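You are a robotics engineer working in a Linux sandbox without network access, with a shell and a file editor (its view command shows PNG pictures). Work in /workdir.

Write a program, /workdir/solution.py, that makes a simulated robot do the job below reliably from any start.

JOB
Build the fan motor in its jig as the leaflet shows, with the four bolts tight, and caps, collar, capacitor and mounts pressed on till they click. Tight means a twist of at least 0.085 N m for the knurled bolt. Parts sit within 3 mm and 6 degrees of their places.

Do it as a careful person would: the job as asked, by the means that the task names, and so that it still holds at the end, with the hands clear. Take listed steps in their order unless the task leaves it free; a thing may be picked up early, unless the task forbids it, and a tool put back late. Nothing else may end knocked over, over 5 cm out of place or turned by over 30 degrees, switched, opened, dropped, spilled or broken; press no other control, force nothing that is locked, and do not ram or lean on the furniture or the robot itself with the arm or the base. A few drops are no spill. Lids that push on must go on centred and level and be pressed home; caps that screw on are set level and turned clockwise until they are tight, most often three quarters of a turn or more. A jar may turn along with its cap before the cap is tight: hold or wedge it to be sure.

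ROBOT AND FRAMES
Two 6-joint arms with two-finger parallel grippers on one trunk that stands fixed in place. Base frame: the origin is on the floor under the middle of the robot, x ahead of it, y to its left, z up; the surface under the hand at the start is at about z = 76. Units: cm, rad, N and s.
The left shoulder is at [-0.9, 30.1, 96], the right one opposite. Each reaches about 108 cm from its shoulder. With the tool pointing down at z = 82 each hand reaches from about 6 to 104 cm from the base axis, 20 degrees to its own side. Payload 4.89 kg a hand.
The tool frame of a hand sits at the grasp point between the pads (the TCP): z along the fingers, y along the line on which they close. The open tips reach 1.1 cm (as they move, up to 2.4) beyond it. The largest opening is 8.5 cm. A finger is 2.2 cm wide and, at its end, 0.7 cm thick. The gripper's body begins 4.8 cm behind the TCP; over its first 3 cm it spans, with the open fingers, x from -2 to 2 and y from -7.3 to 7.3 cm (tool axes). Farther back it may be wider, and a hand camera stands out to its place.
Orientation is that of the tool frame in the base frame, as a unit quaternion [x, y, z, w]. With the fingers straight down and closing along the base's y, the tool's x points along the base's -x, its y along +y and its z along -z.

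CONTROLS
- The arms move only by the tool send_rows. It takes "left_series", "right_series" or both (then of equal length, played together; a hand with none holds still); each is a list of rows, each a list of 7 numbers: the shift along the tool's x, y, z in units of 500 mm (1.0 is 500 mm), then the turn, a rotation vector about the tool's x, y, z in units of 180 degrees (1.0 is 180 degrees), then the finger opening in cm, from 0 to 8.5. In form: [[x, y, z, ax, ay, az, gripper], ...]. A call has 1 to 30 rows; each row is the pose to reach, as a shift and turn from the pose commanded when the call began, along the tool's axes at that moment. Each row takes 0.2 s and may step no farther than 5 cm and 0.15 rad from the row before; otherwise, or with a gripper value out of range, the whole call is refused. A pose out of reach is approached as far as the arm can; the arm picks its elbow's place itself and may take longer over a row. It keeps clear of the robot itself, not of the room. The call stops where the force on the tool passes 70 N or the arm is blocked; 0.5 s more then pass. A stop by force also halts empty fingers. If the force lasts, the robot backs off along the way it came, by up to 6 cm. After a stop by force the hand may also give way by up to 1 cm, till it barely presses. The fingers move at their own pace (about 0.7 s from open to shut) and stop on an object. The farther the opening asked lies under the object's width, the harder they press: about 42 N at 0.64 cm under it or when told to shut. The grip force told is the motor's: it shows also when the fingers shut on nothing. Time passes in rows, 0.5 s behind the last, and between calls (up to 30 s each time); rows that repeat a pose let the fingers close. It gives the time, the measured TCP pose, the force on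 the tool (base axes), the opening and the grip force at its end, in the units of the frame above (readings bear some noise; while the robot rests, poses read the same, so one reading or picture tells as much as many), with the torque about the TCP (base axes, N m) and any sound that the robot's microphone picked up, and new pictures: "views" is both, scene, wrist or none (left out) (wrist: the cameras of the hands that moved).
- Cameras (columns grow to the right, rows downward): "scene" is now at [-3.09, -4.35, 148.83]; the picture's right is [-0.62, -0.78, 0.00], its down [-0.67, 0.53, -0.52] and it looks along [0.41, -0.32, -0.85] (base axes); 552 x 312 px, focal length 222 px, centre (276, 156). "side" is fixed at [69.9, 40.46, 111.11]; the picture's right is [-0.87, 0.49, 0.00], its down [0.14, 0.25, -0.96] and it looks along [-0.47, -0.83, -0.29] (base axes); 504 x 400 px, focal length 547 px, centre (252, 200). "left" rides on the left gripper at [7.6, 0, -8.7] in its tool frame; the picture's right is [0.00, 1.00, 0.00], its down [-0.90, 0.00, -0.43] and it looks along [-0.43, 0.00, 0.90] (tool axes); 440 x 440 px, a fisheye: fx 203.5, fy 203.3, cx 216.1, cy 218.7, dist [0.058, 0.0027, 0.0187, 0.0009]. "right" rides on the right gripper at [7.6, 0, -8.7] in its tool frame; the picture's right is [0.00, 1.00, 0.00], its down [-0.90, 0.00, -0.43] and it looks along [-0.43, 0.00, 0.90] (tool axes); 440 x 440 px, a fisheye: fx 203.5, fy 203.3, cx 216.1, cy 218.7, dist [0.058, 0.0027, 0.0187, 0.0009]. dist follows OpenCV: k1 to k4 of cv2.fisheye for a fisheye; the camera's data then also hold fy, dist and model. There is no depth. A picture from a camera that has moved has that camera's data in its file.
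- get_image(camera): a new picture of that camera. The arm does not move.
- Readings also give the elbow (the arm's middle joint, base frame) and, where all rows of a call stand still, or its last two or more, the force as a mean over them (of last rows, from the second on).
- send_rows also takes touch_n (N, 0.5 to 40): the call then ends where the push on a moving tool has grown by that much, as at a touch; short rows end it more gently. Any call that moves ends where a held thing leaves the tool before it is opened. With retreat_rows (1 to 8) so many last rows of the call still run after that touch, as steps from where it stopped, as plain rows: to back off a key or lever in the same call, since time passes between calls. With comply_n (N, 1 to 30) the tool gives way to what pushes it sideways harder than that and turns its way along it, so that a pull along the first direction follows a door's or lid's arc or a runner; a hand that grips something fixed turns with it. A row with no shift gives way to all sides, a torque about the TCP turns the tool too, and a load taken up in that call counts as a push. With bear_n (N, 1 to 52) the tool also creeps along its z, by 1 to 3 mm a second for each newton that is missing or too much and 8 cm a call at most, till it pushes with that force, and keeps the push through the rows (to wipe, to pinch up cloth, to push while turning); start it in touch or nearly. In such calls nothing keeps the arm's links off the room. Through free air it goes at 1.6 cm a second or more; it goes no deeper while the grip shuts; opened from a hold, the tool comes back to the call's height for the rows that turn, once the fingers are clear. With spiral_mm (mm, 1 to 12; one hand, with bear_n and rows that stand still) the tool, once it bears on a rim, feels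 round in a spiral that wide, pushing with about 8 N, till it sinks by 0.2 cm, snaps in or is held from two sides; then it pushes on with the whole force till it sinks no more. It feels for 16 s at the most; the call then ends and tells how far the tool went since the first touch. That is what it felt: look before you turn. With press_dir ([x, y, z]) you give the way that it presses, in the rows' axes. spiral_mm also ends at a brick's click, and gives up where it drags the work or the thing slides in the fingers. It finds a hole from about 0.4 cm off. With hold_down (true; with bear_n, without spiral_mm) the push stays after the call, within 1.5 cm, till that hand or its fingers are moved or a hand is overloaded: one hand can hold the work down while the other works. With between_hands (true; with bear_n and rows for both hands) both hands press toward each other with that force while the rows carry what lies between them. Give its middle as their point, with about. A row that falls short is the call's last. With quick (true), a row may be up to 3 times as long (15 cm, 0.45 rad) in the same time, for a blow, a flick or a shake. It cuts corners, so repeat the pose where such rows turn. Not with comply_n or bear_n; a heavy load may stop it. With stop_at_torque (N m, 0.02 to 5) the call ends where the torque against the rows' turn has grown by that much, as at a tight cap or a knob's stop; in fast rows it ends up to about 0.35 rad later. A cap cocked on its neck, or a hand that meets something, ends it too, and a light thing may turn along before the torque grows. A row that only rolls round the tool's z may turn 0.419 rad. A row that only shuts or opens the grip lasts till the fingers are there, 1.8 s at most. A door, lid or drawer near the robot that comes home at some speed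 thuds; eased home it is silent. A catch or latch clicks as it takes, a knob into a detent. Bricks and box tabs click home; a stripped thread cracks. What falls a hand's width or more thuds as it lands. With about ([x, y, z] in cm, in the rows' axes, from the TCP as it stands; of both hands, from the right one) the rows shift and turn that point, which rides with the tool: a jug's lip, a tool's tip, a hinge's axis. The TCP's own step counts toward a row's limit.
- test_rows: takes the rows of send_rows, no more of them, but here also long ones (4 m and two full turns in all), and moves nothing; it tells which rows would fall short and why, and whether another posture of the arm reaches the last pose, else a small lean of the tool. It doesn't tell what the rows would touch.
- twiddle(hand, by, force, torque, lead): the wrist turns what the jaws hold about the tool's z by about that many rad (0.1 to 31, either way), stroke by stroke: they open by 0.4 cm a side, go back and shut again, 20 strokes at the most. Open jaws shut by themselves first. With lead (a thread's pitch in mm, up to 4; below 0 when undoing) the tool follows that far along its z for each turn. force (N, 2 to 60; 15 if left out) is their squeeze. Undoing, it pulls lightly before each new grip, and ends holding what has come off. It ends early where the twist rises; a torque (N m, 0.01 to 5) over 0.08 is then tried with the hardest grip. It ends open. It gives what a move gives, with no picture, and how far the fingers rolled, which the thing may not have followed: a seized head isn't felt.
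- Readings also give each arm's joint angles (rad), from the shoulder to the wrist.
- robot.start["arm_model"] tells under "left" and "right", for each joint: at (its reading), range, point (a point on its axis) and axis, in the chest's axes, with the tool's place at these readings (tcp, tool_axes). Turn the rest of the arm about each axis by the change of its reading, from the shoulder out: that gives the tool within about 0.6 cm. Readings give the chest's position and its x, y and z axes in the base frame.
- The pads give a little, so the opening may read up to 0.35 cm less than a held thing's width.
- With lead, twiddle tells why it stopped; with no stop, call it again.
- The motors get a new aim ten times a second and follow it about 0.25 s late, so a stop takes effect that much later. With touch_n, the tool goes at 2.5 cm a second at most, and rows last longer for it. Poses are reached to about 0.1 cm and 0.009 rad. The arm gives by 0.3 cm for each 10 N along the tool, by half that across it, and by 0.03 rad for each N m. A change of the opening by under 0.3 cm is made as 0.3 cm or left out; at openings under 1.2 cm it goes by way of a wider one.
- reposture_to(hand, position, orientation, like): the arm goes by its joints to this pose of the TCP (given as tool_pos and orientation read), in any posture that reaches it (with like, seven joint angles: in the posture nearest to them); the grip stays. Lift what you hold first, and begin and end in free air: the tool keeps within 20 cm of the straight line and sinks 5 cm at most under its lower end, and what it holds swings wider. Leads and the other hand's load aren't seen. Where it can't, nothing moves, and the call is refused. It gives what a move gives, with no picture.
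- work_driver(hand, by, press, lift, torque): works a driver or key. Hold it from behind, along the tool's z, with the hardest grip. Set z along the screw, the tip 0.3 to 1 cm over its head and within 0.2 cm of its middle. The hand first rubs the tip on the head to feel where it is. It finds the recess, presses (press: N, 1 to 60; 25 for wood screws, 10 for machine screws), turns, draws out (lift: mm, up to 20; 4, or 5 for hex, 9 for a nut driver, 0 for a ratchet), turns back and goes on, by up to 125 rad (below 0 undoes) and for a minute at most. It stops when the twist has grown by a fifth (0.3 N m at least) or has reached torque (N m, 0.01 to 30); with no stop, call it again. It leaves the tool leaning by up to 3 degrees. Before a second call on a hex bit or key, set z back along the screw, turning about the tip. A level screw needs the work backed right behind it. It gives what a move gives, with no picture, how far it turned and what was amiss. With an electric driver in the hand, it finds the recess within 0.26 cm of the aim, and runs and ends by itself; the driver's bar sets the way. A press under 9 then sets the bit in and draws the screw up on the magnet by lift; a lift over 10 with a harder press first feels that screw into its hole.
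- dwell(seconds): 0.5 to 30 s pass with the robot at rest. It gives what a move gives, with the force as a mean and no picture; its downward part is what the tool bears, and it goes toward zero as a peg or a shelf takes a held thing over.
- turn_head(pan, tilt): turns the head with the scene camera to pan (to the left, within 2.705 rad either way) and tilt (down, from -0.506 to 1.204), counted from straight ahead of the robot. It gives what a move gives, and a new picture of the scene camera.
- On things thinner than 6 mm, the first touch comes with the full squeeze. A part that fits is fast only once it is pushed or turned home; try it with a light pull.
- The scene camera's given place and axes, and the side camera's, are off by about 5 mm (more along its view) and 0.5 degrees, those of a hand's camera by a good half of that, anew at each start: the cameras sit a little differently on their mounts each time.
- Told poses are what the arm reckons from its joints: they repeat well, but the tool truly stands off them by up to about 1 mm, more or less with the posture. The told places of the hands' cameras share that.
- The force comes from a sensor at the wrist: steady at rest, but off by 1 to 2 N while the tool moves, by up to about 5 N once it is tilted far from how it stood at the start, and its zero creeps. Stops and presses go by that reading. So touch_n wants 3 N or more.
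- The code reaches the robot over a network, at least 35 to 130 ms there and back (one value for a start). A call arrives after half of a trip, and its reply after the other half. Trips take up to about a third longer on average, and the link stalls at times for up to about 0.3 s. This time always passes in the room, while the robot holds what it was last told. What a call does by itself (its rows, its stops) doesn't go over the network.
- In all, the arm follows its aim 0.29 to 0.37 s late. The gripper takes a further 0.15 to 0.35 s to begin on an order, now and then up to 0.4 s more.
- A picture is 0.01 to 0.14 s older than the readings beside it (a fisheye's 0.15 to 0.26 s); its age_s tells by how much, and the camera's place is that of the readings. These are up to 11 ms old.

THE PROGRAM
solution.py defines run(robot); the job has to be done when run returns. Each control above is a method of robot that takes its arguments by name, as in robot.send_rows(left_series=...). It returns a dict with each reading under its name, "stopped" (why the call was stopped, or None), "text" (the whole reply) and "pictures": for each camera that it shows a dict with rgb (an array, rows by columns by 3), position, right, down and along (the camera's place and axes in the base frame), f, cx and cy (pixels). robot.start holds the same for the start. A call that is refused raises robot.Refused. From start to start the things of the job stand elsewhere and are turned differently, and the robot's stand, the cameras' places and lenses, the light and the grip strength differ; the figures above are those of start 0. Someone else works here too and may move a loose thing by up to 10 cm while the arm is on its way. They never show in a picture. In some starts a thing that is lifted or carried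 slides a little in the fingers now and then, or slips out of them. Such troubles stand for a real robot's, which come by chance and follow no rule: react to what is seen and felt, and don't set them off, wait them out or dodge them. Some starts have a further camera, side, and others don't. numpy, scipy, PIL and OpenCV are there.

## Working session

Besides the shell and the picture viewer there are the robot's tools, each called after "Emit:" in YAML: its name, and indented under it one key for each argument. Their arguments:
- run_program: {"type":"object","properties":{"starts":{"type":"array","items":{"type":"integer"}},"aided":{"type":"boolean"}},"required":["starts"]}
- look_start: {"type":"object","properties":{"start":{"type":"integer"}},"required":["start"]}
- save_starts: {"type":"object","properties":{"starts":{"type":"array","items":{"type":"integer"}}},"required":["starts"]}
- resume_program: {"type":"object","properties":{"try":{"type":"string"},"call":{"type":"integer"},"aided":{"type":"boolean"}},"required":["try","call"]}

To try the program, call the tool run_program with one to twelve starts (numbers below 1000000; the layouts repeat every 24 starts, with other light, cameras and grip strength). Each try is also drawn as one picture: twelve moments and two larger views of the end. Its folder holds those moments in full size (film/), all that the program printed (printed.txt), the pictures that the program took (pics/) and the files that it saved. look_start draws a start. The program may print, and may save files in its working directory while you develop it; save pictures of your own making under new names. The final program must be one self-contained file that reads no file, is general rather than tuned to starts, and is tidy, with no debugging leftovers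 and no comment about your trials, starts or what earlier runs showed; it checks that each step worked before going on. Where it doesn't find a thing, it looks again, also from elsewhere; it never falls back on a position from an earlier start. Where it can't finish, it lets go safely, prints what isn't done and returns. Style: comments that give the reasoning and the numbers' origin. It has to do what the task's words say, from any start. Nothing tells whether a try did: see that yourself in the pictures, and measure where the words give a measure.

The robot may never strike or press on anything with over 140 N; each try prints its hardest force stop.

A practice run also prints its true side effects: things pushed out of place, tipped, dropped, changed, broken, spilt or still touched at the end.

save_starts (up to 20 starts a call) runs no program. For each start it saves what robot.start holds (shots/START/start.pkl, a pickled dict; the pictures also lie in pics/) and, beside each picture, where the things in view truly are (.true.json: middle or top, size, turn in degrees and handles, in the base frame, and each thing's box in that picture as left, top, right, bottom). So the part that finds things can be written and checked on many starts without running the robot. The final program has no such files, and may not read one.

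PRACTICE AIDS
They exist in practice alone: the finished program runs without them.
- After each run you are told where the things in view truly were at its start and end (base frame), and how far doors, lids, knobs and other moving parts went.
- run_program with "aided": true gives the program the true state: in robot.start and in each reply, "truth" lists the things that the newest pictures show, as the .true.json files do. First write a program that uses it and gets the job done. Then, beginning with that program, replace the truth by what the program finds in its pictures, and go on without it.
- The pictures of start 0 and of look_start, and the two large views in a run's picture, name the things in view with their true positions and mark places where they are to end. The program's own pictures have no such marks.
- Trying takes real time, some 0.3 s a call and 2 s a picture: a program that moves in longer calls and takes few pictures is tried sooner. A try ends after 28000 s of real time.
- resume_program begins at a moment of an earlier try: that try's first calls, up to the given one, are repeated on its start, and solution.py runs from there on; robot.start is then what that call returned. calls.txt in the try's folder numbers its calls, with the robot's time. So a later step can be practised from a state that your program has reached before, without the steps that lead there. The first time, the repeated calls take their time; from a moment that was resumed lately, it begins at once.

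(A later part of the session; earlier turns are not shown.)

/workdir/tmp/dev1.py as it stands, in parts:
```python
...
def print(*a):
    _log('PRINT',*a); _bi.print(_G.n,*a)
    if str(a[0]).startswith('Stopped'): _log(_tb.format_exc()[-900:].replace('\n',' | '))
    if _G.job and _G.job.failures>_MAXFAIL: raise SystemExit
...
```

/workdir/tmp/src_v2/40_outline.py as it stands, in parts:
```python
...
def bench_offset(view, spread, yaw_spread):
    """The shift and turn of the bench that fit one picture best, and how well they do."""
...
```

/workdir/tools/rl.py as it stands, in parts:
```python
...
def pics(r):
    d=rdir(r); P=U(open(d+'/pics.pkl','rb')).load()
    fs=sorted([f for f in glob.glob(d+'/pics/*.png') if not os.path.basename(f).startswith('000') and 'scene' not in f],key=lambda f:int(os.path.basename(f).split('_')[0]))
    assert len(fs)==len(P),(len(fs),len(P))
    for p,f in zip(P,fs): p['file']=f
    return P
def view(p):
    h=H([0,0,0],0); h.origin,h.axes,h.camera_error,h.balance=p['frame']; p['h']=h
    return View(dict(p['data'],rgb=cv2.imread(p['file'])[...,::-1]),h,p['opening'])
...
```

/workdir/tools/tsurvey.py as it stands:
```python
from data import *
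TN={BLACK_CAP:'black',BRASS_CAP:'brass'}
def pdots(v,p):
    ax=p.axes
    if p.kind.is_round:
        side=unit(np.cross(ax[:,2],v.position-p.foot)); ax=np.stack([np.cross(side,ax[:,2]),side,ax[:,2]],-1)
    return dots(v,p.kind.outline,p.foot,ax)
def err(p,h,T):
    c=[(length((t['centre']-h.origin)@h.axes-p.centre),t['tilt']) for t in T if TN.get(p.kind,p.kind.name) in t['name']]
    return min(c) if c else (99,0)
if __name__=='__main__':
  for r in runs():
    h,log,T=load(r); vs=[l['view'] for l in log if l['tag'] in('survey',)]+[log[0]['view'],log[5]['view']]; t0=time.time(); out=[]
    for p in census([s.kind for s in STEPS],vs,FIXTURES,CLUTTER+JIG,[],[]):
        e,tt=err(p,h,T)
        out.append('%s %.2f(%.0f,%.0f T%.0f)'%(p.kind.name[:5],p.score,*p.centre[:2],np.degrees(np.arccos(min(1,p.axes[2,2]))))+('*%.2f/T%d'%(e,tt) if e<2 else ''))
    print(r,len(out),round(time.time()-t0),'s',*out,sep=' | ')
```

```bash
cd /workdir && cat tools/rl.py tools/dev.py tools/mk.sh tools/ed.py; cat tools/C tools/S; ls runs | tail -15
```

```text
from tsurvey import *
KN={s.kind.name:s.kind for s in STEPS}
class U(pickle.Unpickler):
    def persistent_load(s,n): return KN[n]
def rdir(r): return glob.glob('/workdir/runs/%s*'%r)[0]
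def pics(r):
    d=rdir(r); P=U(open(d+'/pics.pkl','rb')).load()
    fs=sorted([f for f in glob.glob(d+'/pics/*.png') if not os.path.basename(f).startswith('000') and 'scene' not in f],key=lambda f:int(os.path.basename(f).split('_')[0]))
    assert len(fs)==len(P),(len(fs),len(P))
    for p,f in zip(P,fs): p['file']=f
    return P
def view(p):
    h=H([0,0,0],0); h.origin,h.axes,h.camera_error,h.balance=p['frame']; p['h']=h
    return View(dict(p['data'],rgb=cv2.imread(p['file'])[...,::-1]),h,p['opening'])
def true(p,name): return [((t['centre']-p['frame'][0])@p['frame'][1],t['tilt'],t['yaw']) for t in p['truth'] if name in t['name']]
def ps(p): return '%s %s T%.0f s%.2f'%(p.kind.name,p.centre.round(2),np.degrees(np.arccos(np.clip(p.axes[2,2],-1,1))),p.score)
class FakeRobot:
    start={h+k:v for h in ('left_','right_') for k,v in (('tool_pos',[0,0,0]),('orientation',[0,1,0,0]),('grip_width',8.5))}
def job_at(r,n):
    st=U(open(rdir(r)+'/state_%d.pkl'%n,'rb')).load(); j=Job(FakeRobot); Hs={h.name:h for h in j.hands}
    for d in st['hands']: Hs[d['name']].__dict__.update({k:x for k,x in d.items() if k!='body'})
    j.hands=[Hs[d['name']] for d in st['hands']]; j.steps=STEPS[st['i']:]; j.fitted=[x.part() for x in STEPS[:st['i']]]; j.loose=st['loose'] and [Part(*p) for p in st['loose']]
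    j.unsure=False; return j
# ---- development wrapper ----
import pickle as _pk, time as _tm, os as _os, traceback as _tb, builtins as _bi
np.set_printoptions(precision=2,suppress=True,linewidth=200)
_KN={s.kind.name:s.kind for s in STEPS}; _TN={'black cap':'black','brass cap':'brass'}
class _P(_pk.Pickler):
    def persistent_id(s,o): return o.name if isinstance(o,Kind) else None
class _U(_pk.Unpickler):
    def persistent_load(s,n): return _KN[n]
def _dump(o,f): _P(open(f,'wb')).dump(o)
def _pt(p): return None if p is None else (p.kind,p.foot,p.axes,p.score)
class _G: n=0; t=0; truth=[]; pics=[]; tag=''; job=None; stop=None; t0=_tm.time()
def _log(*a):
    with open('log.txt','a') as f: _bi.print(_G.n,'%.0f'%_G.t,*a,file=f)
def print(*a):
    _log('PRINT',*a); _bi.print(_G.n,*a)
    if str(a[0]).startswith('Stopped'): _log(_tb.format_exc()[-900:].replace('\n',' | '))
    if _G.job and _G.job.failures>_MAXFAIL: raise SystemExit
class _Proxy:
    def __init__(s,r): s.r=r; s.start=r.start; s.Refused=r.Refused
    def __getattr__(s,k):
        def f(**a):
            try: r=getattr(s.r,k)(**a)
            except s.Refused as e: _log('REFUSED',k,e); raise
            _G.n+=1; _G.t=r.get('time',_G.t)
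            if r.get('pictures'): _G.truth=r.get('truth',[])
            ex=[l[:230] for l in r['text'].split('\n') if l and not l.startswith(('left_','right_','chest','time','head','left joints','right joints','truth'))]
            if k!='get_image' and ex and not (len(ex)<3 and ('as was asked' in ' '.join(ex) or 'amount asked' in ' '.join(ex)) and 'heard' not in ' '.join(ex)): _log('   ',k,{x:a[x] for x in a if 'series' not in x and x!='press_dir'},*ex)
            return r
        return f
def _terr(hand,p):
    c=[((t['centre']-hand.origin)@hand.axes-p.centre,t['tilt']) for t in _G.truth if _TN.get(p.kind.name,p.kind.name) in t['name']]
    return 'TRUE%s T%d'%min(c,key=lambda e:length(e[0])) if c else ''
def _ps(p): return '%s %s T%.0f s%.2f'%(p.kind.name,p.centre,np.degrees(np.arccos(np.clip(p.axes[2,2],-1,1))),p.score)
def _wrap(cls,name):
    def d(f):
        o=getattr(cls,name); setattr(cls,name,lambda s,*a,**k:f(o,s,*a,**k))
    return d
@_wrap(Hand,'picture')
def _(o,s):
    v=o(s); _G.pics.append(dict(n=_G.n,tag=_G.tag,hand=s.name,data={k:x for k,x in v.data.items() if k!='rgb'},opening=v.opening,frame=(s.origin,s.axes,s.camera_error,s.balance),held=_pt(s.held),truth=_G.truth)); return v
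@_wrap(Hand,'bear')
def _(o,s,*a,**k):
    r=o(s,*a,**k); _log('   bear',a[:1]+tuple(k.values()),s.tips(),s.force(),s.opening()); return r
@_wrap(Hand,'push')
def _(o,s,p,f):
    T=[]; sh=s.shift
    def g(*a,**k): r=sh(*a,**k); T.append('%.2f,%.2f,%.2f/%.0f,%.0f,%.0f/%.2f'%(*(s.pose()[0]-p),*s.force(),s.opening())); return r
    s.shift=g
    try: o(s,p,f)
    finally: del s.shift; _log('   push',f,*T)
@_wrap(Hand,'line')
def _(o,s,*a,**k):
    if k.get('touch') and s.held and _G.tag=='place' and _INHAND:
        s.picture(); _G.tag='placing'; p,ax=s.pose(); _log('   inhand',_terr(s,Part(s.held.kind,p+ax@s.held.foot,ax@s.held.axes)),'w',s.opening())
    r=o(s,*a,**k)
    if k.get('touch') and (r or s.held or k['touch']>5):
        p,ax=s.pose(); _log('   touch',r,*(('foot',p+ax@s.held.foot) if s.held else ('tips',s.tips())),s.force(),s.opening())
    return r
_INHAND=True
@_wrap(Job,'tighten')
def _(o,s,seat):
    r=o(s,seat); _log('   tight %.3f'%r); return r
@_wrap(Bench,'take_stock')
def _(o,s,*a):
    _G.tag='survey'; o(s,*a); _log('STOCK',len(s.loose),'/',len(s.steps),' | '.join('%s(%.0f,%.0f T%.0f %.2f)'%(p.kind.name[:5],*p.centre[:2],np.degrees(np.arccos(np.clip(p.axes[2,2],-1,1))),p.score) for p in s.loose))
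@_wrap(Bench,'examine')
def _(o,s,p):
    _G.tag=p.kind.name; r=o(s,p); _log(' exam',*((_ps(r[0]),_terr(s.hands[0],r[0])) if r[0] else ('REFUTED',_ps(p)))); return r
@_wrap(Job,'pick')
def _(o,s,m,p,v):
    L=[np.degrees(np.arccos(np.clip(-tool_pose(m.held,e)[1][2,2],-1,1))) for e in (m.start,m.end)]
    _log(' pick',m.hand.name,'c%.1f L%.0f/%.0f op%.1f'%(m.cost,*L,m.opening-m.width),'held',m.held.foot-[0,0,tip_depth(m.width)],'to',m.end.foot,'T%.0f'%np.degrees(np.arccos(min(1,m.end.axes[2,2]))))
    o(s,m,p,v); _log('   w',m.hand.opening(),m.hand.reading('gripper_force'),'miss',m.held.foot-m.hand.held.foot)
@_wrap(Job,'place')
def _(o,s,m,*a,**k):
    _G.tag='place'; return o(s,m,*a,**k)
@_wrap(Job,'do_step')
def _(o,s,seat):
    i=STEPS.index(seat); _log('STEP',i,seat.kind.name,'real %.0f'%(_tm.time()-_G.t0),'cpu %.0f'%_tm.process_time())
    _dump(dict(hands=[{k:x for k,x in h.__dict__.items() if k not in('robot','reply','body')} for h in s.hands],unparked=[h.name for h in s.unparked],i=i,unsure=s.unsure,loose=[_pt(p) for p in s.loose],n=_G.n),'state_%d.pkl'%_G.n)
    if i==_G.stop: raise SystemExit
    if _NOBOLTS and seat.kind is BOLT:
        b=[p for p in s.loose or [] if p.kind is BOLT]
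        if b: s.loose.remove(b[0]); s.fitted.append(b[0])
        return
    o(s,seat)
@_wrap(Job,'settle_in')
def _(o,s):
    _G.job=s
    if _RESUME:
        st=_U(open('/workdir/runs/%s/state_%d.pkl'%_RESUME[:2],'rb')).load(); r=s.robot.dwell(seconds=0.5); H={h.name:h for h in s.hands}
        for d in st['hands']: H[d['name']].__dict__.update(d); H[d['name']].reply=r
        s.hands=[H[d['name']] for d in st['hands']]; s.unparked=[H[n] for n in st['unparked']]; s.steps=STEPS[st['i']:]; s.fitted=[x.part() for x in STEPS[:st['i']]]
        s.loose=st['loose'] and [Part(*p) for p in st['loose']]; s.unsure=st.get('unsure',s.loose is None); s.loose=s.loose or []; _G.n=st['n']+1; _G.stop=_RESUME[2]
        if len(_RESUME)>3:
            _G.n=_RESUME[3]+1; s.unsure=True; s.unparked=list(s.hands)
            for h in s.hands: h.aim=h.base_pose(); h.asked_opening=h.opening(); h.held=None
    else:
        o(s)
        for h in s.hands: _log('FRAME',h.name,h.origin,np.degrees(np.arctan2(h.axes[1,0],h.axes[0,0])).round(2),h.camera_error*[1,1,1,100,100,100])
_RESUME=None; _NOBOLTS=False; _MAXFAIL=4
_run=run
def run(robot):
    if 'right_tool_pos' not in robot.start: robot.start.update(robot.dwell(seconds=0.5))
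    try: _run(_Proxy(robot))
    except SystemExit: pass
    except Exception: print(_tb.format_exc()[-700:])
    finally: _dump(_G.pics,'pics.pkl'); _log('END real %.0f cpu %.0f'%(_tm.time()-_G.t0,_tm.process_time()))
#!/bin/bash
# usage: mk.sh 'python overrides'
cd /workdir; cat tools/dev.py > tmp/dev1.py; echo "$1" >> tmp/dev1.py; python3 tools/build.py tmp/dev1.py; python3 -c "import ast;ast.parse(open('/workdir/solution.py').read())"; date
class F:
    def __init__(s,n):
        import glob; s.p=glob.glob('/workdir/src/%s*'%n)[0] if n[0].isdigit() else '/workdir/'+n; s.s=open(s.p).read()
    def r(s,a,b):
        assert s.s.count(a)==1,(s.p,s.s.count(a),a); s.s=s.s.replace(a,b); open(s.p,'w').write(s.s); return s
    def between(s,a,b,new):
        i=s.s.index(a); j=s.s.index(b,i) if b else len(s.s); s.s=s.s[:i]+new+s.s[j:]; open(s.p,'w').write(s.s); return s
#!/bin/bash
/workdir/tools/L "$@" | sed 's/^\([0-9]*\) [0-9]* */\1 /; s/  */ /g; s/approached as far as the arm can//; s/; the commanded.*//'
#!/bin/bash
# S step glob
for d in /workdir/runs/$2; do echo "== $(basename $d)"; awk -v s=$1 '$3=="STEP"{on=($4==s)} on&&$3!="STEP"' $d/log.txt | grep -v "send_rows {[^}]*} stops so far: [0-9]*, the hardest at [0-9]* N$" | grep -E "${3:-.}" | cut -c1-${4:-170}; done
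038_start186
038_start188
038_start191
039_start172
039_start188
039_start192
039_start193
039_start195
039_start199
039_start203
039_start204
039_start206
039_start208
039_start209
039_start211
```

```bash
cd /workdir && ls runs/039_start172/ | tr '\n' ' '; tools/S 5 "039_start172" . 200 | head -70
```

```text
calls.txt film film.png log.txt pics pics.pkl printed.txt solution.py state_110.pkl state_135.pkl state_160.pkl state_44.pkl state_71.pkl state_88.pkl == 039_start172
164 353  exam nylon spacer [-19.75  26.65  -0.7 ] T0 s1.31 
164 353  pick left c0.7 L0/0 op1.0 held [-0.6  0.   0.5] to [0.  0.  6.5] T0
171 365    w 1.48 35.5 miss [ 0.01  0.   -0.01]
174 379    touch True foot [ 0.03 -0.02 13.09] [0.5  0.07 1.2 ] 1.48
175 382    bear (10, 0) [-0.57 -0.04 13.59] [0.29 0.18 9.05] 1.48
177 384    touch True foot [ 0.07 -0.04 13.09] [ 0.57 -0.28  1.1 ] 1.48
178 401     send_rows {'bear_n': 10, 'spiral_mm': 3} the left tool went since the first touch: [-0.12, 0.23, 0.0]
178 401    bear (10, 3) [-0.42  0.18 13.58] [ 0.42 -0.25  7.52] 1.48
180 403    touch True foot [ 0.17  0.13 13.08] [0.  0.  0.1] 1.48
181 421     send_rows {'bear_n': 10, 'spiral_mm': 4} the left tool went since the first touch: [-0.13, -0.04, -0.01]
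181 421    bear (10, 4) [-0.55  0.16 13.57] [ 0.25 -0.35  7.66] 1.48
183 423    touch True foot [ 0.08  0.12 13.06] [ 0.07 -0.21  1.3 ] 1.48
184 440     send_rows {'bear_n': 10, 'spiral_mm': 4} the left tool went since the first touch: [-0.04, -0.05, 0.0]
184 440    bear (10, 4) [-0.58  0.08 13.57] [ 0.55 -0.28  7.61] 1.48
186 442    touch True foot [ 0.05  0.09 13.07] [ 0.56 -0.43  0.5 ] 1.48
191 454    touch False foot [ 6.77 15.05 -0.02] [ 0.42 -0.57  0.9 ] 1.48
193 457 PRINT Trying again: the nylon spacer does not go down to its place.
197 462  exam nylon spacer [ 6.77 15.04  0.5 ] T0 s1.33 
197 462  pick left c0.6 L0/0 op1.0 held [0.  0.  0.5] to [0.  0.  6.5] T0
203 472    w 1.48 36.9 miss [0.03 0.   0.02]
206 484    touch True foot [ 0.   -0.05 13.08] [ 0.14 -0.71  0.5 ] 1.48
207 486    bear (10, 0) [ 0.01 -0.05 13.55] [ 0.5  -0.55  9.29] 1.48
209 488    touch True foot [ 0.05 -0.09 13.09] [ 0.56 -0.71  0.9 ] 1.48
210 506     send_rows {'bear_n': 10, 'spiral_mm': 3} the left tool went since the first touch: [-0.13, 0.22, 0.0]
210 506    bear (10, 3) [ 0.09  0.21 13.56] [ 0.55 -0.34  7.46] 1.48
212 508    touch True foot [ 0.07  0.22 13.09] [-0.   -0.57  0.5 ] 1.48
213 525     send_rows {'bear_n': 10, 'spiral_mm': 4} the left tool went since the first touch: [0.07, -0.04, -0.01]
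213 525    bear (10, 4) [ 0.12  0.12 13.56] [ 0.1  -0.98  7.51] 1.48
215 527    touch True foot [ 0.12  0.08 13.09] [ 0.21 -1.06  0.6 ] 1.48
216 545     send_rows {'bear_n': 10, 'spiral_mm': 4} the left tool went since the first touch: [-0.13, -0.03, 0.0]
216 545    bear (10, 4) [ 0.02  0.12 13.56] [ 0.35 -0.39  7.52] 1.48
218 547    touch True foot [ 0.05  0.08 13.09] [ 0.64 -0.64  0.4 ] 1.48
223 558    touch False foot [ 6.71 14.94  0.01] [ 0.49 -0.21  1.9 ] 1.48
225 561 PRINT Trying again: the nylon spacer does not go down to its place.
229 567  exam nylon spacer [ 6.66 14.97  0.5 ] T0 s1.27 
229 567  pick left c0.8 L0/0 op1.0 held [0.3 0.  0.5] to [0.  0.  6.5] T0
235 577    w 1.48 36.7 miss [-0.02  0.    0.04]
238 589    touch True foot [ 0.08 -0.06 13.11] [ 0.64 -0.35  0.8 ] 1.48
239 591    bear (10, 0) [-0.22 -0.1  13.56] [ 0.38 -0.13  9.44] 1.48
241 594    touch True foot [ 0.1  -0.12 13.1 ] [ 1.06 -0.07  1.5 ] 1.48
242 611     send_rows {'bear_n': 10, 'spiral_mm': 3} the left tool went since the first touch: [-0.18, -0.16, 0.0]
242 611    bear (10, 3) [-0.46 -0.1  13.56] [ 0.37 -0.23  7.57] 1.48
244 613    touch True foot [-0.09 -0.18 13.11] [ 0.71 -0.28  1.4 ] 1.48
245 630     send_rows {'bear_n': 10, 'spiral_mm': 4} the left tool went since the first touch: [-0.04, -0.05, 0.0]
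245 630    bear (10, 4) [-0.4  -0.2  13.55] [ 0.64 -0.32  7.47] 1.48
247 633    touch True foot [-0.17 -0.22 13.1 ] [ 0.85 -0.28  0.4 ] 1.48
248 650     send_rows {'bear_n': 10, 'spiral_mm': 4} the left tool went since the first touch: [-0.04, -0.06, 0.0]
248 650    bear (10, 4) [-0.49 -0.25 13.54] [ 0.67 -0.4   7.53] 1.48
250 652    touch True foot [-0.18 -0.23 13.09] [ 0.92 -0.78  1.3 ] 1.48
255 664    touch False foot [ 6.73 15.08  0.01] [-0.21 -0.78 -0.1 ] 1.48
257 667 PRINT Trying again: the nylon spacer does not go down to its place.
272 693 STOCK 14 / 14 front(6,-17 T0 0.98) | capac(-17,-28 T90 1.16) | brass(-10,0 T0 1.27) | bolt(-8,-26 T0 1.21) | bolt(-4,-26 T0 1.18) | bolt(1,-25 T0 1.06) | bolt(5,-26 T0 1.07) | felt (-9,19 T0 1
276 701  exam nylon spacer [ 6.73 15.06  0.5 ] T0 s1.30 
276 701  pick left c0.8 L0/0 op1.0 held [0.3 0.  0.5] to [0.  0.  6.5] T0
282 710    w 1.48 40.2 miss [-0.05  0.    0.02]
285 722    touch True foot [ 0.02  0.02 13.09] [ 0.35 -0.21  0.2 ] 1.48
286 724    bear (10, 0) [ 0.3   0.2  13.56] [ 0.58 -0.44  9.42] 1.48
288 726    touch True foot [ 0.01 -0.01 13.08] [ 0.42 -1.13  1.  ] 1.48
289 744     send_rows {'bear_n': 10, 'spiral_mm': 3} the left tool went since the first touch: [-0.22, 0.15, 0.0]
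289 744    bear (10, 3) [ 0.33  0.4  13.57] [ 0.47 -0.31  7.51] 1.48
291 746    touch True foot [-0.01  0.22 13.09] [ 0.42 -0.99  0.4 ] 1.48
292 763     send_rows {'bear_n': 10, 'spiral_mm': 4} the left tool went since the first touch: [-0.06, -0.03, 0.0]
292 763    bear (10, 4) [ 0.24  0.34 13.56] [ 0.35 -0.59  7.51] 1.48
294 765    touch True foot [-0.04  0.15 13.08] [ 0.71 -0.28  0.1 ] 1.48
295 783     send_rows {'bear_n': 10, 'spiral_mm': 4} the left tool went since the first touch: [0.03, -0.1, 0.0]
295 783    bear (10, 4) [ 0.24  0.18 13.54] [ 0.37 -0.34  7.48] 1.48
297 785    touch True foot [-0.05  0.02 13.06] [ 0.42 -0.57  1.2 ] 1.48
302 797    touch False foot [ 6.79 14.9  -0.01] [ 0.49 -0.07  2.3 ] 1.48
304 800 PRINT Trying again: the nylon spacer does not go down to its place.
```

```bash
cd /workdir && cat > tmp/q1.py <<'E'
from rl import *
P=pics('039_start172')
for p in P:
    if p['n']<20: continue
    v=view(p)
    o,s=bench_offset(v,0.9,0.03)
    print(p['n'],p['hand'],p['tag'],v.position.round(0),o.round(3),round(s,2))
    if p['n']>330: break
E
./py tmp/q1.py
```

```text
21 left survey [ 5. -7. 18.] [-0.046 -0.07   0.099 -0.   ] 0.31
23 left survey [14.  0. 15.] [-0.05  -0.023  0.041  0.001] 0.33
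25 left survey [-4. -4. 20.] [-0.089 -0.025 -0.008 -0.   ] 0.32
27 left survey [ 7.  4. 26.] [-0.053 -0.077 -0.112 -0.002] 0.35
34 right survey [-13.  -2.  23.] [ 0.13  -0.059 -0.558 -0.001] 0.35
36 right survey [-0. -6. 19.] [ 0.084  0.044 -0.487 -0.007] 0.31
38 right survey [ 1.  6. 19.] [-0.115  0.016 -0.608 -0.004] 0.33
40 right survey [-0. 13. 15.] [-0.124 -0.284 -0.509 -0.003] 0.33
42 right survey [-9. -1. 18.] [ 0.074  0.174 -0.579 -0.005] 0.32
44 right survey [ -4. -12.  23.] [ 0.177  0.067 -0.471 -0.002] 0.35
49 left sleeve bearing [ 4. 14. 15.] [-0.005 -0.013  0.051 -0.003] 0.23
51 left sleeve bearing [-1. 21. 15.] [-0.059 -0.09   0.002 -0.007] 0.15
54 left sleeve bearing [-1. 24. 15.] [ 0.065 -0.03  -0.02   0.003] 0.11
73 left felt ring [-10.  17.  16.] [-0.019 -0.008 -0.008 -0.002] 0.12
76 left felt ring [-11.  20.  15.] [ 0.024 -0.023 -0.104 -0.002] 0.07
90 left black cap [-4. 26. 16.] [-0.041 -0.007  0.003 -0.006] 0.09
92 left black cap [ 2. 21. 16.] [-0.002 -0.098  0.035 -0.005] 0.15
95 left black cap [ 5. 21. 14.] [ 0.11  -0.17   0.089  0.009] 0.12
113 left stator [10. 20. 19.] [ 0.7    0.509 -1.178 -0.007] 0.06
115 left stator [ 4. 16. 18.] [ 0.067 -0.005 -0.054  0.001] 0.1
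117 left stator [ 1. 17. 16.] [ 0.076 -0.045 -0.04   0.001] 0.13
138 left rotor [-4. 23. 23.] [ 0.372  0.513 -0.635  0.016] 0.05
140 left rotor [-8. 34. 23.] [ 0.261  0.397 -0.065  0.02 ] 0.2
142 left rotor [-6. 31. 25.] [ 0.377  0.736 -0.452  0.034] 0.15
162 left nylon spacer [-22.  31.  13.] [-0.868  0.359 -0.653  0.02 ] 0.02
164 left nylon spacer [-22.  22.  13.] [-0.096  0.537 -0.445  0.005] 0.04
167 left nylon spacer [-28.  26.  13.] [-0.491 -1.077  0.236  0.028] 0.07
195 left nylon spacer [ 3. 11. 15.] [ 0.067  0.372 -0.064  0.018] 0.09
197 left nylon spacer [ 4. 19. 15.] [-0.369 -0.086 -0.389 -0.027] 0.11
199 left nylon spacer [ 5. 22. 14.] [0.35  0.373 0.261 0.001] 0.09
227 left nylon spacer [ 3. 18. 15.] [-0.158  0.418  0.003 -0.019] 0.13
229 left nylon spacer [11. 18. 15.] [ 0.059  0.308 -0.009  0.016] 0.08
231 left nylon spacer [14. 15. 14.] [-0.061 -0.998 -0.332  0.02 ] 0.11
260 left survey [ 1.  8. 27.] [-0.038  0.411 -0.077  0.011] 0.28
262 left survey [ 5. -7. 27.] [-0.07   0.446 -0.029  0.019] 0.25
264 left survey [-24. -20.  27.] [ 0.103  0.704 -0.712  0.01 ] 0.14
266 left survey [-27.   1.  23.] [ 0.053  0.25  -0.107  0.012] 0.28
268 left survey [-27.  23.  23.] [ 0.058  0.458 -0.153  0.01 ] 0.22
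270 left survey [ 4. 33. 28.] [-0.142  0.237 -0.588  0.005] 0.06
272 left survey [10. 20. 27.] [-0.166  0.523 -0.298  0.011] 0.19
274 left nylon spacer [ 8. 20. 15.] [-0.028  0.562 -0.148  0.011] 0.1
276 left nylon spacer [ 2. 14. 15.] [ 0.057  0.417 -0.01   0.016] 0.1
278 left nylon spacer [-1. 15. 14.] [-0.028  0.38  -0.059  0.01 ] 0.11
306 left nylon spacer [ 3. 11. 15.] [0.036 0.346 0.01  0.015] 0.09
308 left nylon spacer [ 4. 19. 15.] [-0.188 -0.115 -0.367 -0.005] 0.11
310 left nylon spacer [13. 19. 14.] [-0.054  0.476 -0.138  0.014] 0.06
338 left nylon spacer [ 3. 19. 15.] [-0.387 -0.079 -0.262 -0.028] 0.13
```

```bash
cd /workdir && tools/S 3 "039_start172" . 220; tools/S 4 "039_start172" . 220; tools/S 3 "038_start172" . 220; sed -n 110,136p runs/039_start172/calls.txt | cut -c1-200
```

```text
== 039_start172
115 241  exam stator [ 8.96 18.77  1.7 ] T0 s1.24 
115 241  pick left c0.0 L0/0 op1.0 held [0.  0.  0.6] to [0.  0.  3.5] T0
121 252    w 6.2 42.1 miss [0.01 0.   0.05]
124 260    touch True foot [0.04 0.01 4.17] [ 0.49 -0.35 -4.8 ] 6.2
125 262    bear (10, 0) [0.04 0.02 4.7 ] [0.13 0.06 4.47] 6.2
127 264    touch True foot [0.05 0.03 4.15] [ 0.5   0.07 -1.8 ] 6.2
128 282     send_rows {'bear_n': 10, 'spiral_mm': 3} the left tool went since the first touch: [-0.25, 0.24, -0.04]
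128 282    bear (10, 3) [0.01 0.36 4.62] [ 0.37 -0.66  1.89] 6.2
130 284    touch True foot [0.03 0.36 4.07] [ 0.    0.85 -0.5 ] 6.2
134 290    touch True tips [ 0.06 -0.05  6.88] [ 0.85 -0.28  0.3 ] 4.04
== 039_start172
140 298  exam rotor [ 1.87 31.01  5.15] T0 s0.99 
140 298  pick left c0.0 L0/0 op1.0 held [0.   0.   9.79] to [0.  0.  0.4] T0
146 310    w 0.76 44.6 miss [-0.04  0.   -0.01]
149 323    touch True foot [0.03 0.06 3.39] [ 0.64 -0.21 -2.2 ] 0.76
150 326    bear (10, 0) [ 0.05  0.03 13.19] [0.87 0.17 7.44] 0.76
152 328    touch True foot [0.03 0.09 3.39] [ 1.77 -0.78  0.9 ] 0.76
153 335     send_rows {'bear_n': 10, 'spiral_mm': 3} the left tool went since the first touch: [-0.17, 0.19, -3.01] stopped in row 8 (left hand): it sank and bears again, or is held from two sides; the commanded pose is 
153 335    bear (10, 3) [-0.    0.28 10.19] [ 0.86 -0.11  4.21] 0.76
155 337    touch False foot [-0.17  0.38  0.38] [ 0.56 -0.99 -0.1 ] 0.76
159 343    touch True tips [ 0.01 -0.   13.09] [ 0.14 -0.14  0.3 ] 0.0
== 038_start172
113 232  exam REFUTED stator [ 8.91 18.79  1.7 ] T0 s1.21
113 232 PRINT Trying again: the stator is no longer where it was seen.
133 288  exam bolt [-19.01  27.05   1.83] T168 s0.80 
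157 341  exam nylon spacer [  5.36 -25.38   5.45] T90 s0.99 
157 341 STOCK 16 / 16 stato(6,10 T0 1.20) | front(6,-17 T0 0.99) | rotor(2,31 T0 0.95) | brass(-10,-0 T0 1.09) | bolt(-8,-25 T0 0.77) | bolt(-4,-25 T0 0.83) | felt (-8,18 T0 1.32) | colla(-1,10 T0 1.39) | rubbe(-1,-18 T9
161 351  exam stator [5.74 9.87 1.7 ] T0 s1.23 
161 351  pick left c0.3 L0/0 op1.0 held [0.  0.  0.6] to [0.  0.  3.5] T0
167 366    w 6.2 41.6 miss [-0.    0.   -0.01]
169 376    touch True foot [0.03 0.03 3.53] [ 0.    0.28 -4.9 ] 6.2
173 381    touch True tips [-0.07 -0.02  6.88] [ 0.49 -0.78  0.6 ] 4.04
110 230.6 s send_rows
111 233.0 s send_rows
112 235.0 s send_rows
113 235.1 s get_image
114 240.9 s send_rows
115 241.0 s get_image
116 243.8 s send_rows
117 243.9 s get_image
118 245.1 s send_rows
119 248.3 s send_rows
120 250.2 s send_rows
121 251.5 s send_rows
122 254.9 s send_rows
123 257.3 s send_rows
124 260.1 s send_rows
125 262.5 s send_rows
126 263.5 s send_rows
127 264.4 s send_rows
128 281.8 s send_rows
129 282.8 s send_rows
130 283.8 s send_rows
131 285.2 s send_rows
132 286.6 s send_rows
133 288.0 s send_rows
134 290.2 s send_rows
135 291.4 s send_rows
136 294.2 s send_rows
```

```bash
cd /workdir && cat src/60_plan.py
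```

```text
# --------------------------------------------------------------------------------------------------
# Planning a pick and place
# --------------------------------------------------------------------------------------------------

LEAST_GAP = 0.09   # about what the arm and the pictures are off by
COST_MAX = 12.0    # an easy move costs under 1, standing a small ring up about 4
LEAN_MAX = 1.2     # leaning farther, the gripper's body meets the board


@dataclass(eq=False)
class Goal:
    choices: list          # pairs of a pose for the part and its cost
    seat: Seat = None
    lean_max: float = LEAN_MAX


@dataclass(eq=False)
class Move:
    cost: float
    hand: Hand
    width: float
    opening: float
    held: Part             # in the tool frame
    start: Part
    end: Part
    seat: Seat


def tool_pose(held, part):
    """Where the tool has to be for the part that it holds to have the given part's pose."""
    axes = part.axes @ held.axes.T
    return part.foot - axes @ held.foot, axes


def lift_of(seat):
    """How far a part goes straight up or down before it is free of the seat, or of the bench."""
    return seat.mouth - seat.home + 1.2 if seat else 2.0


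def rise_over(part, position, axes, opening):
    """How far the tool has to go up for its fingertips to be well over the part."""
    top = max(solid.corners()[:, 2].max() for solid in part.solids())
    return top + 2.0 - position[..., 2] - axes[..., 2, 2] * tip_depth(opening)


def spins(kind):
    """The turns about its own axis that leave a part's grasps the same."""
    count = 24 if kind.is_round else 4
    return turn(UP, np.arange(count) * 2 * np.pi / count)


def alike(part):
    """All the poses that look the same as the part's. One has its y level, for the fingers."""
    axes = part.axes
    if part.kind.is_round:
        level = unit(np.cross(UP, axes[:, 2]) + 1e-6 * Y)
        axes = np.stack([np.cross(level, axes[:, 2]), level, axes[:, 2]], -1)
    ways = [axes, axes @ turn(Y, np.pi)] if part.kind.reversible else [axes]
    return [Part(part.kind, part.centre - way[:, 2] * part.kind.height / 2, way @ spin)
            for way in ways if way[2, 2] > -0.3 or len(ways) == 1 for spin in spins(part.kind)]


def side_grasps(kind, width, low, high):
    """Tool poses, in the part's frame, that pinch its sides between two heights, with costs."""
    pitches = np.radians(np.r_[3, 6, 10, 15:166:7.5])
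    count = int((high - low) / 1.2) + 1
    pitch, anchor, across, depth = grid(
        np.r_[0, pitches, -pitches], low + (np.arange(count) + 0.5) / count * (high - low),
        (-0.85, -0.6, -0.3, 0, 0.3, 0.6, 0.85), (-0.15, 0, 0.1, 0.2, 0.3, 0.45, 0.6, 0.8, 1.1)).T
    axes = turn(Y, pitch) @ DOWNWARD
    tips = np.outer(anchor, UP) + across[:, None] * axes[..., 0] + depth[:, None] * axes[..., 2]
    # A pad touches along a line. It has to reach 2 mm past that line, or the part pops out.
    heights, covered = np.linspace(low, high, 41), True
    for beside in (-0.2, 0.2):
        on_pad = (grid((beside,), (0,), heights) - tips[:, None]) @ axes
        covered &= ((np.abs(on_pad[..., 0]) < PAD_HALF_WIDTH)
                    & (np.abs(on_pad[..., 2] + PAD_LENGTH / 2) < PAD_LENGTH / 2))
    contact = covered.mean(1) * (high - low)
    middle = covered @ heights / np.maximum(covered.sum(1), 1)
    lever = np.abs((middle - kind.solids[0].centre[2]) * np.sin(pitch))
    cost = (2 * np.maximum(1 - contact / min(high - low, 2.5), 0) ** 2 + 0.2 * np.abs(across)
            + 0.1 * lever ** 2)
    good = contact > min(0.3, 0.3 * kind.height)
    return (tips - axes[..., 2] * tip_depth(width))[good], axes[good], cost[good]


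def end_grasps(kind):
    """Tool poses that pinch a lying part by its end faces, where its sides are out of reach."""
    across, depth = kind.width * grid((-0.6, -0.45, -0.3, 0, 0.3, 0.45, 0.6), (-0.1, 0.1, 0.35)).T
    axes = np.tile(np.stack([Y, UP, X], -1), (len(across), 1, 1))
    tips = kind.height / 2 * UP + np.outer(across, Y) + np.outer(depth, X)
    return tips - tip_depth(kind.height) * X, axes, 1 + 0.3 * np.abs(across) - 0.3 * depth


class Options:
    """Tool poses and their costs, for each grasp (rows) with each pose of the part (columns)."""

    def __init__(self, hand, positions, axes, width, goal):
        self.hand, self.width = hand, width
        self.parts = [part for part, _ in goal.choices]
        part_axes = np.array([part.axes for part in self.parts])
        feet = np.array([part.foot for part in self.parts])
        self.positions = feet + np.einsum('aij,gj->gai', part_axes, positions)
        self.axes = part_axes @ axes[:, None]
        lean = np.arccos(np.clip(-self.axes[..., 2, 2], -1, 1))
        self.cost = np.full(lean.shape, np.inf)
        good = lean < goal.lean_max
        corners = grid((-PAD_HALF_WIDTH, PAD_HALF_WIDTH), (-width / 2, width / 2), tip_depth(width))

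        def is_over_bench(positions, axes):
            pads = positions[:, None] + corners @ axes.transpose(0, 2, 1)
            return gaps(pads, 0.0, [BOARD, TABLE]) > LEAST_GAP

        def can_leave(positions, axes):
            rise = np.maximum(rise_over(self.parts[0], positions, axes, width), lift_of(goal.seat))
            return hand.reaches(positions + np.outer(rise, UP), axes)

        for test in (is_over_bench, hand.reaches, can_leave):
            if good.any():
                good[good] = test(self.positions[good], self.axes[good])
        if good.any():
            self.cost[good] = (([cost for _, cost in goal.choices] + lean * (1 + lean))[good]
                               + 0.02 * effort(hand, self.positions[good], self.axes[good]))

    def cheapest(self, rows, budgets, opening, solids):
        """For each of the rows, the best column that keeps clear of the solids, and its cost."""
        columns = np.argsort(self.cost[rows], 1)[:, :24]
        cost = self.cost[rows[:, None], columns]
        cost[cost > budgets[:, None]] = np.inf
        positions, axes = self.positions[rows[:, None], columns], self.axes[rows[:, None], columns]
        # Meeting something from above is harmless at a touch's force, so only the room to the
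        # sides is paid for: it is measured a little higher up.
        for width, rise, wanted, price in ((opening, 0, 2 * LEAST_GAP, 0), (opening, 0.8, 0.8, 1.5),
                                           (opening, 2, 2 * LEAST_GAP, 0),
                                           (self.width, 0, 2 * LEAST_GAP, 0)):
            good = np.isfinite(cost)
            if good.any():
                # The fingertips move ahead as they shut.
                ahead = axes[good, :, 2] * (tip_depth(self.width) - tip_depth(width))
                gap = self.hand.clearance(positions[good] + ahead + rise * UP, axes[good], width,
                                          solids, enough=wanted)
                cost[good] += np.where(gap > LEAST_GAP, price * (1 - gap / wanted) ** 2, np.inf)
        return columns[np.arange(len(rows)), cost.argmin(1)], cost.min(1)


def plan(hand, part, goal, solids, by_ends, bound, whim):
    """The cheapest Move that brings the part to the goal, or None if none is under the bound.

    Random costs up to whim make it try another way after a failure."""
    kind, best = part.kind, None
    source = Goal([(pose, whim * RANDOM.random()) for pose in alike(part)], holder_of(part))
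    families = [(hold[0], *side_grasps(kind, *hold)) for hold in kind.holds]
    if by_ends and kind.is_round and kind.height < 5:
        families.append((kind.height, *end_grasps(kind)))
    for width, positions, axes, costs in families:
        usable = np.isfinite(Options(hand, positions, axes, width, source).cost.min(1))
        balls, radii = gripper_balls(width + 0.5)
        balls = positions[usable, None] + balls @ axes[usable].transpose(0, 2, 1)
        usable[usable] = gaps(balls, radii, kind.solids) > 0.2
        if not usable.any():
            continue
        positions, axes = positions[usable], axes[usable]
        costs = costs[usable] + whim * RANDOM.random(len(axes))
        picks, places = (Options(hand, positions, axes, width, end) for end in (source, goal))
        least = costs + picks.cost.min(1) + places.cost.min(1)
        for play, price in ((1.0, 0.0), (0.5, 0.5)):
            for rows in np.array_split(np.argsort(least), len(least) // 12 + 1):
                rows = rows[least[rows] + price < 0.85 * bound]   # small gains take too long
                if not len(rows):
                    break
                budgets = bound - price - costs[rows]
                starts, start_costs = picks.cheapest(rows, budgets, width + play, solids)
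                ends, end_costs = places.cheapest(rows, budgets - start_costs, width + play, solids)
                totals = price + costs[rows] + start_costs + end_costs
                i = totals.argmin()
                if totals[i] < bound:
                    bound = totals[i]
                    held = Part(kind, -positions[rows[i]] @ axes[rows[i]], axes[rows[i]].T)
                    best = Move(bound, hand, width, width + play, held, picks.parts[starts[i]],
                                places.parts[ends[i]], goal.seat)
    return best


def seated(seat, lean_max=LEAN_MAX):
    """The goal of fitting the seat. The front bracket's tabs go towards the ears."""
    ways = spins(seat.kind)[::2 if seat.kind is FRONT_BRACKET else 1]
    return Goal([(Part(seat.kind, seat.part().foot, axes), 0.0) for axes in ways], seat, lean_max)


def standing(kind, spots):
    """The goal of standing on one of the spots.

    A squat ring rights itself when let go at a tilt, which leaves room for the pads' corners."""
    tipping = np.arctan2(kind.width, kind.height) * (kind.is_round and kind.width > kind.height)
    releases = np.unique(grid(tipping * np.arange(-3, 4) / 4, (0, 0.3 * bool(tipping))), axis=0)
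    return Goal([(Part(kind, spot + (abs(np.sin(tilt)) * kind.width / 2 + drop) * UP,
                       spin @ turn(Y, tilt)), 3.5 * abs(tilt) + 2 * drop)
                 for spot in spots for spin in turn(UP, np.arange(8) * np.pi / 4)
                 for tilt, drop in releases])


def lying(hand, kind, spots):
    """The goal of lying on one of the spots, best so that the hand can lean over its top end."""
    parts = [resting(kind, spot, spin @ LYING @ roll) for spot in spots
             for spin in spins(kind)[::2] for roll in spins(kind)[::12]]
    leaning = tilt_to(unit(UP + [part.axes[:, 2] for part in parts])) @ DOWNWARD
    stretch = length(hand.posture(np.array([part.body for part in parts]), leaning)[:, 1:3])
    return Goal(list(zip(parts, 0.2 * np.maximum(np.abs(stretch - STRETCH_EASY) - 10, 0))))


def free_spots(hand, kind, solids, count=3):
    """Roomy places on the board that the hand reaches with ease."""
    margin = max(kind.width, kind.height) / 2 + 1.5
    spots = grid(np.arange(-18.5 + margin, 9.5 - margin), np.arange(-22, 29 - margin), (0,))
    others = [solid for solid in solids if solid not in (BOARD, TABLE)]
    # Tall things need a wider berth, since the hand may have to lean.
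    room = gaps(spots[:, None] + np.outer((0.5, 6, 11), UP), np.array([0, 3, 5]), others, 7.0)
    stretch = length(hand.posture(spots + 3 * UP, DOWNWARD)[:, 1:3])
    merit = room - 0.4 * np.maximum(np.abs(stretch - STRETCH_EASY) - 20, 0) - 0.03 * length(spots)
    chosen = []
    for _ in range(count):
        if not chosen or room[merit.argmax()] > margin:
            chosen.append(spots[merit.argmax()])
        merit[length(spots - spots[merit.argmax()]) < 6] = -np.inf
    return chosen
```

```bash
cd /workdir && for d in runs/03[5-9]_start*; do awk -v n=$(basename $d) '$3=="STEP"{s=$4" "$5} /went since/{sub(/.*first touch: /,""); print n, s, substr($0,1,110)}' $d/log.txt; done | grep -v "039_start172 5" | head -90; echo; tools/S 3 "03[89]_start*" "touch.*foot" 90 | grep -v == | awk '{print $6,$7,$8,$9}' | tr '\n' ';'
```

```text
035_start134 0 sleeve [0.15, -0.12, -0.21] stopped in row 8 (left hand): it sank and bears again, or is held from two sides; the com
037_start144 3 stator [-0.11, -0.02, -0.09] stopped in row 8 (right hand): it sank and bears again, or is held from two sides; the c
037_start144 3 stator [-0.13, -0.1, 0.02] stopped in row 8 (right hand): it sank and bears again, or is held from two sides; the com
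037_start144 7 front [0.02, -0.17, -0.17] stopped in row 8 (right hand): it sank and bears again, or is held from two sides; the co
037_start151 12 bolt [0.05, 0.13, -4.27] stopped in row 8 (right hand): it sank and bears again, or is held from two sides; the com
038_start191 4 rotor [-0.01, -0.16, -2.96] stopped in row 8 (left hand): it sank and bears again, or is held from two sides; the co
039_start172 3 stator [-0.25, 0.24, -0.04]
039_start172 4 rotor [-0.17, 0.19, -3.01] stopped in row 8 (left hand): it sank and bears again, or is held from two sides; the com
039_start188 3 stator [-0.24, 0.17, -0.65] stopped in row 8 (left hand): it sank and bears again, or is held from two sides; the com
039_start188 7 front [-0.15, -0.1, -0.23]
039_start199 9 bolt [0.14, 0.0, -0.37]
039_start199 9 bolt [-0.17, 0.25, -0.34]
039_start199 9 bolt [-0.25, -0.35, -0.27]
039_start199 9 bolt [-0.05, 0.21, -0.3]
039_start199 9 bolt [-0.31, 0.08, -0.36]
039_start199 9 bolt [-0.23, 0.34, -0.43]
039_start199 10 bolt [0.11, 0.01, -4.41] stopped in row 8 (right hand): it sank and bears again, or is held from two sides; the com
039_start203 7 front [0.01, -0.02, -0.12]

[0.05 0.03 3.53] [-0.49;[0.03 0.03 3.53] [;[ 0.02 -0.05 3.52];[ 0.03 -0.02 3.52];[-0.02 0.05 3.57] [;[ 0.06 -0.04 3.54];[-0.01 0.01 3.52] [;[ -6.83 -12. 0.05];[ 0.04 -0.05 3.53];[-0.05 0.04 3.54] [;[ 0.09 -0.07 3.91];[-0.9 16.01 0.01] [-0.42;[ 0.03 -0.03 3.56];[0.01 0.01 3.53] [;[0.04 0.01 4.17] [;[0.05 0.03 4.15] [;[0.03 0.36 4.07] [;[-0.87 13.98 0.04] [-0.35;[0.09 0.03 4.19] [-0.07;[ 0.11 -0.01 4.16];[0.07 0.37 3.52] [-0.35;[0. 0.03 3.58] [-0.6;[-0.07 0.04 3.53] [;[ 0.04 -0.06 3.5;[-0. 0.01 3.51] [;[ 4.11 13.02 -0.02];[-0. -0.02 3.85] [-1.34;[-13.83 24.06 -0.07] [-0.57;[-0.08 -0.05 3.54] [-0.29;[0.03 0. 3.57] [;[0.02 0.01 3.55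] [-0.35;[ 0.02 -0.01 3.53];[ 0.08 -0. 3.58];
```

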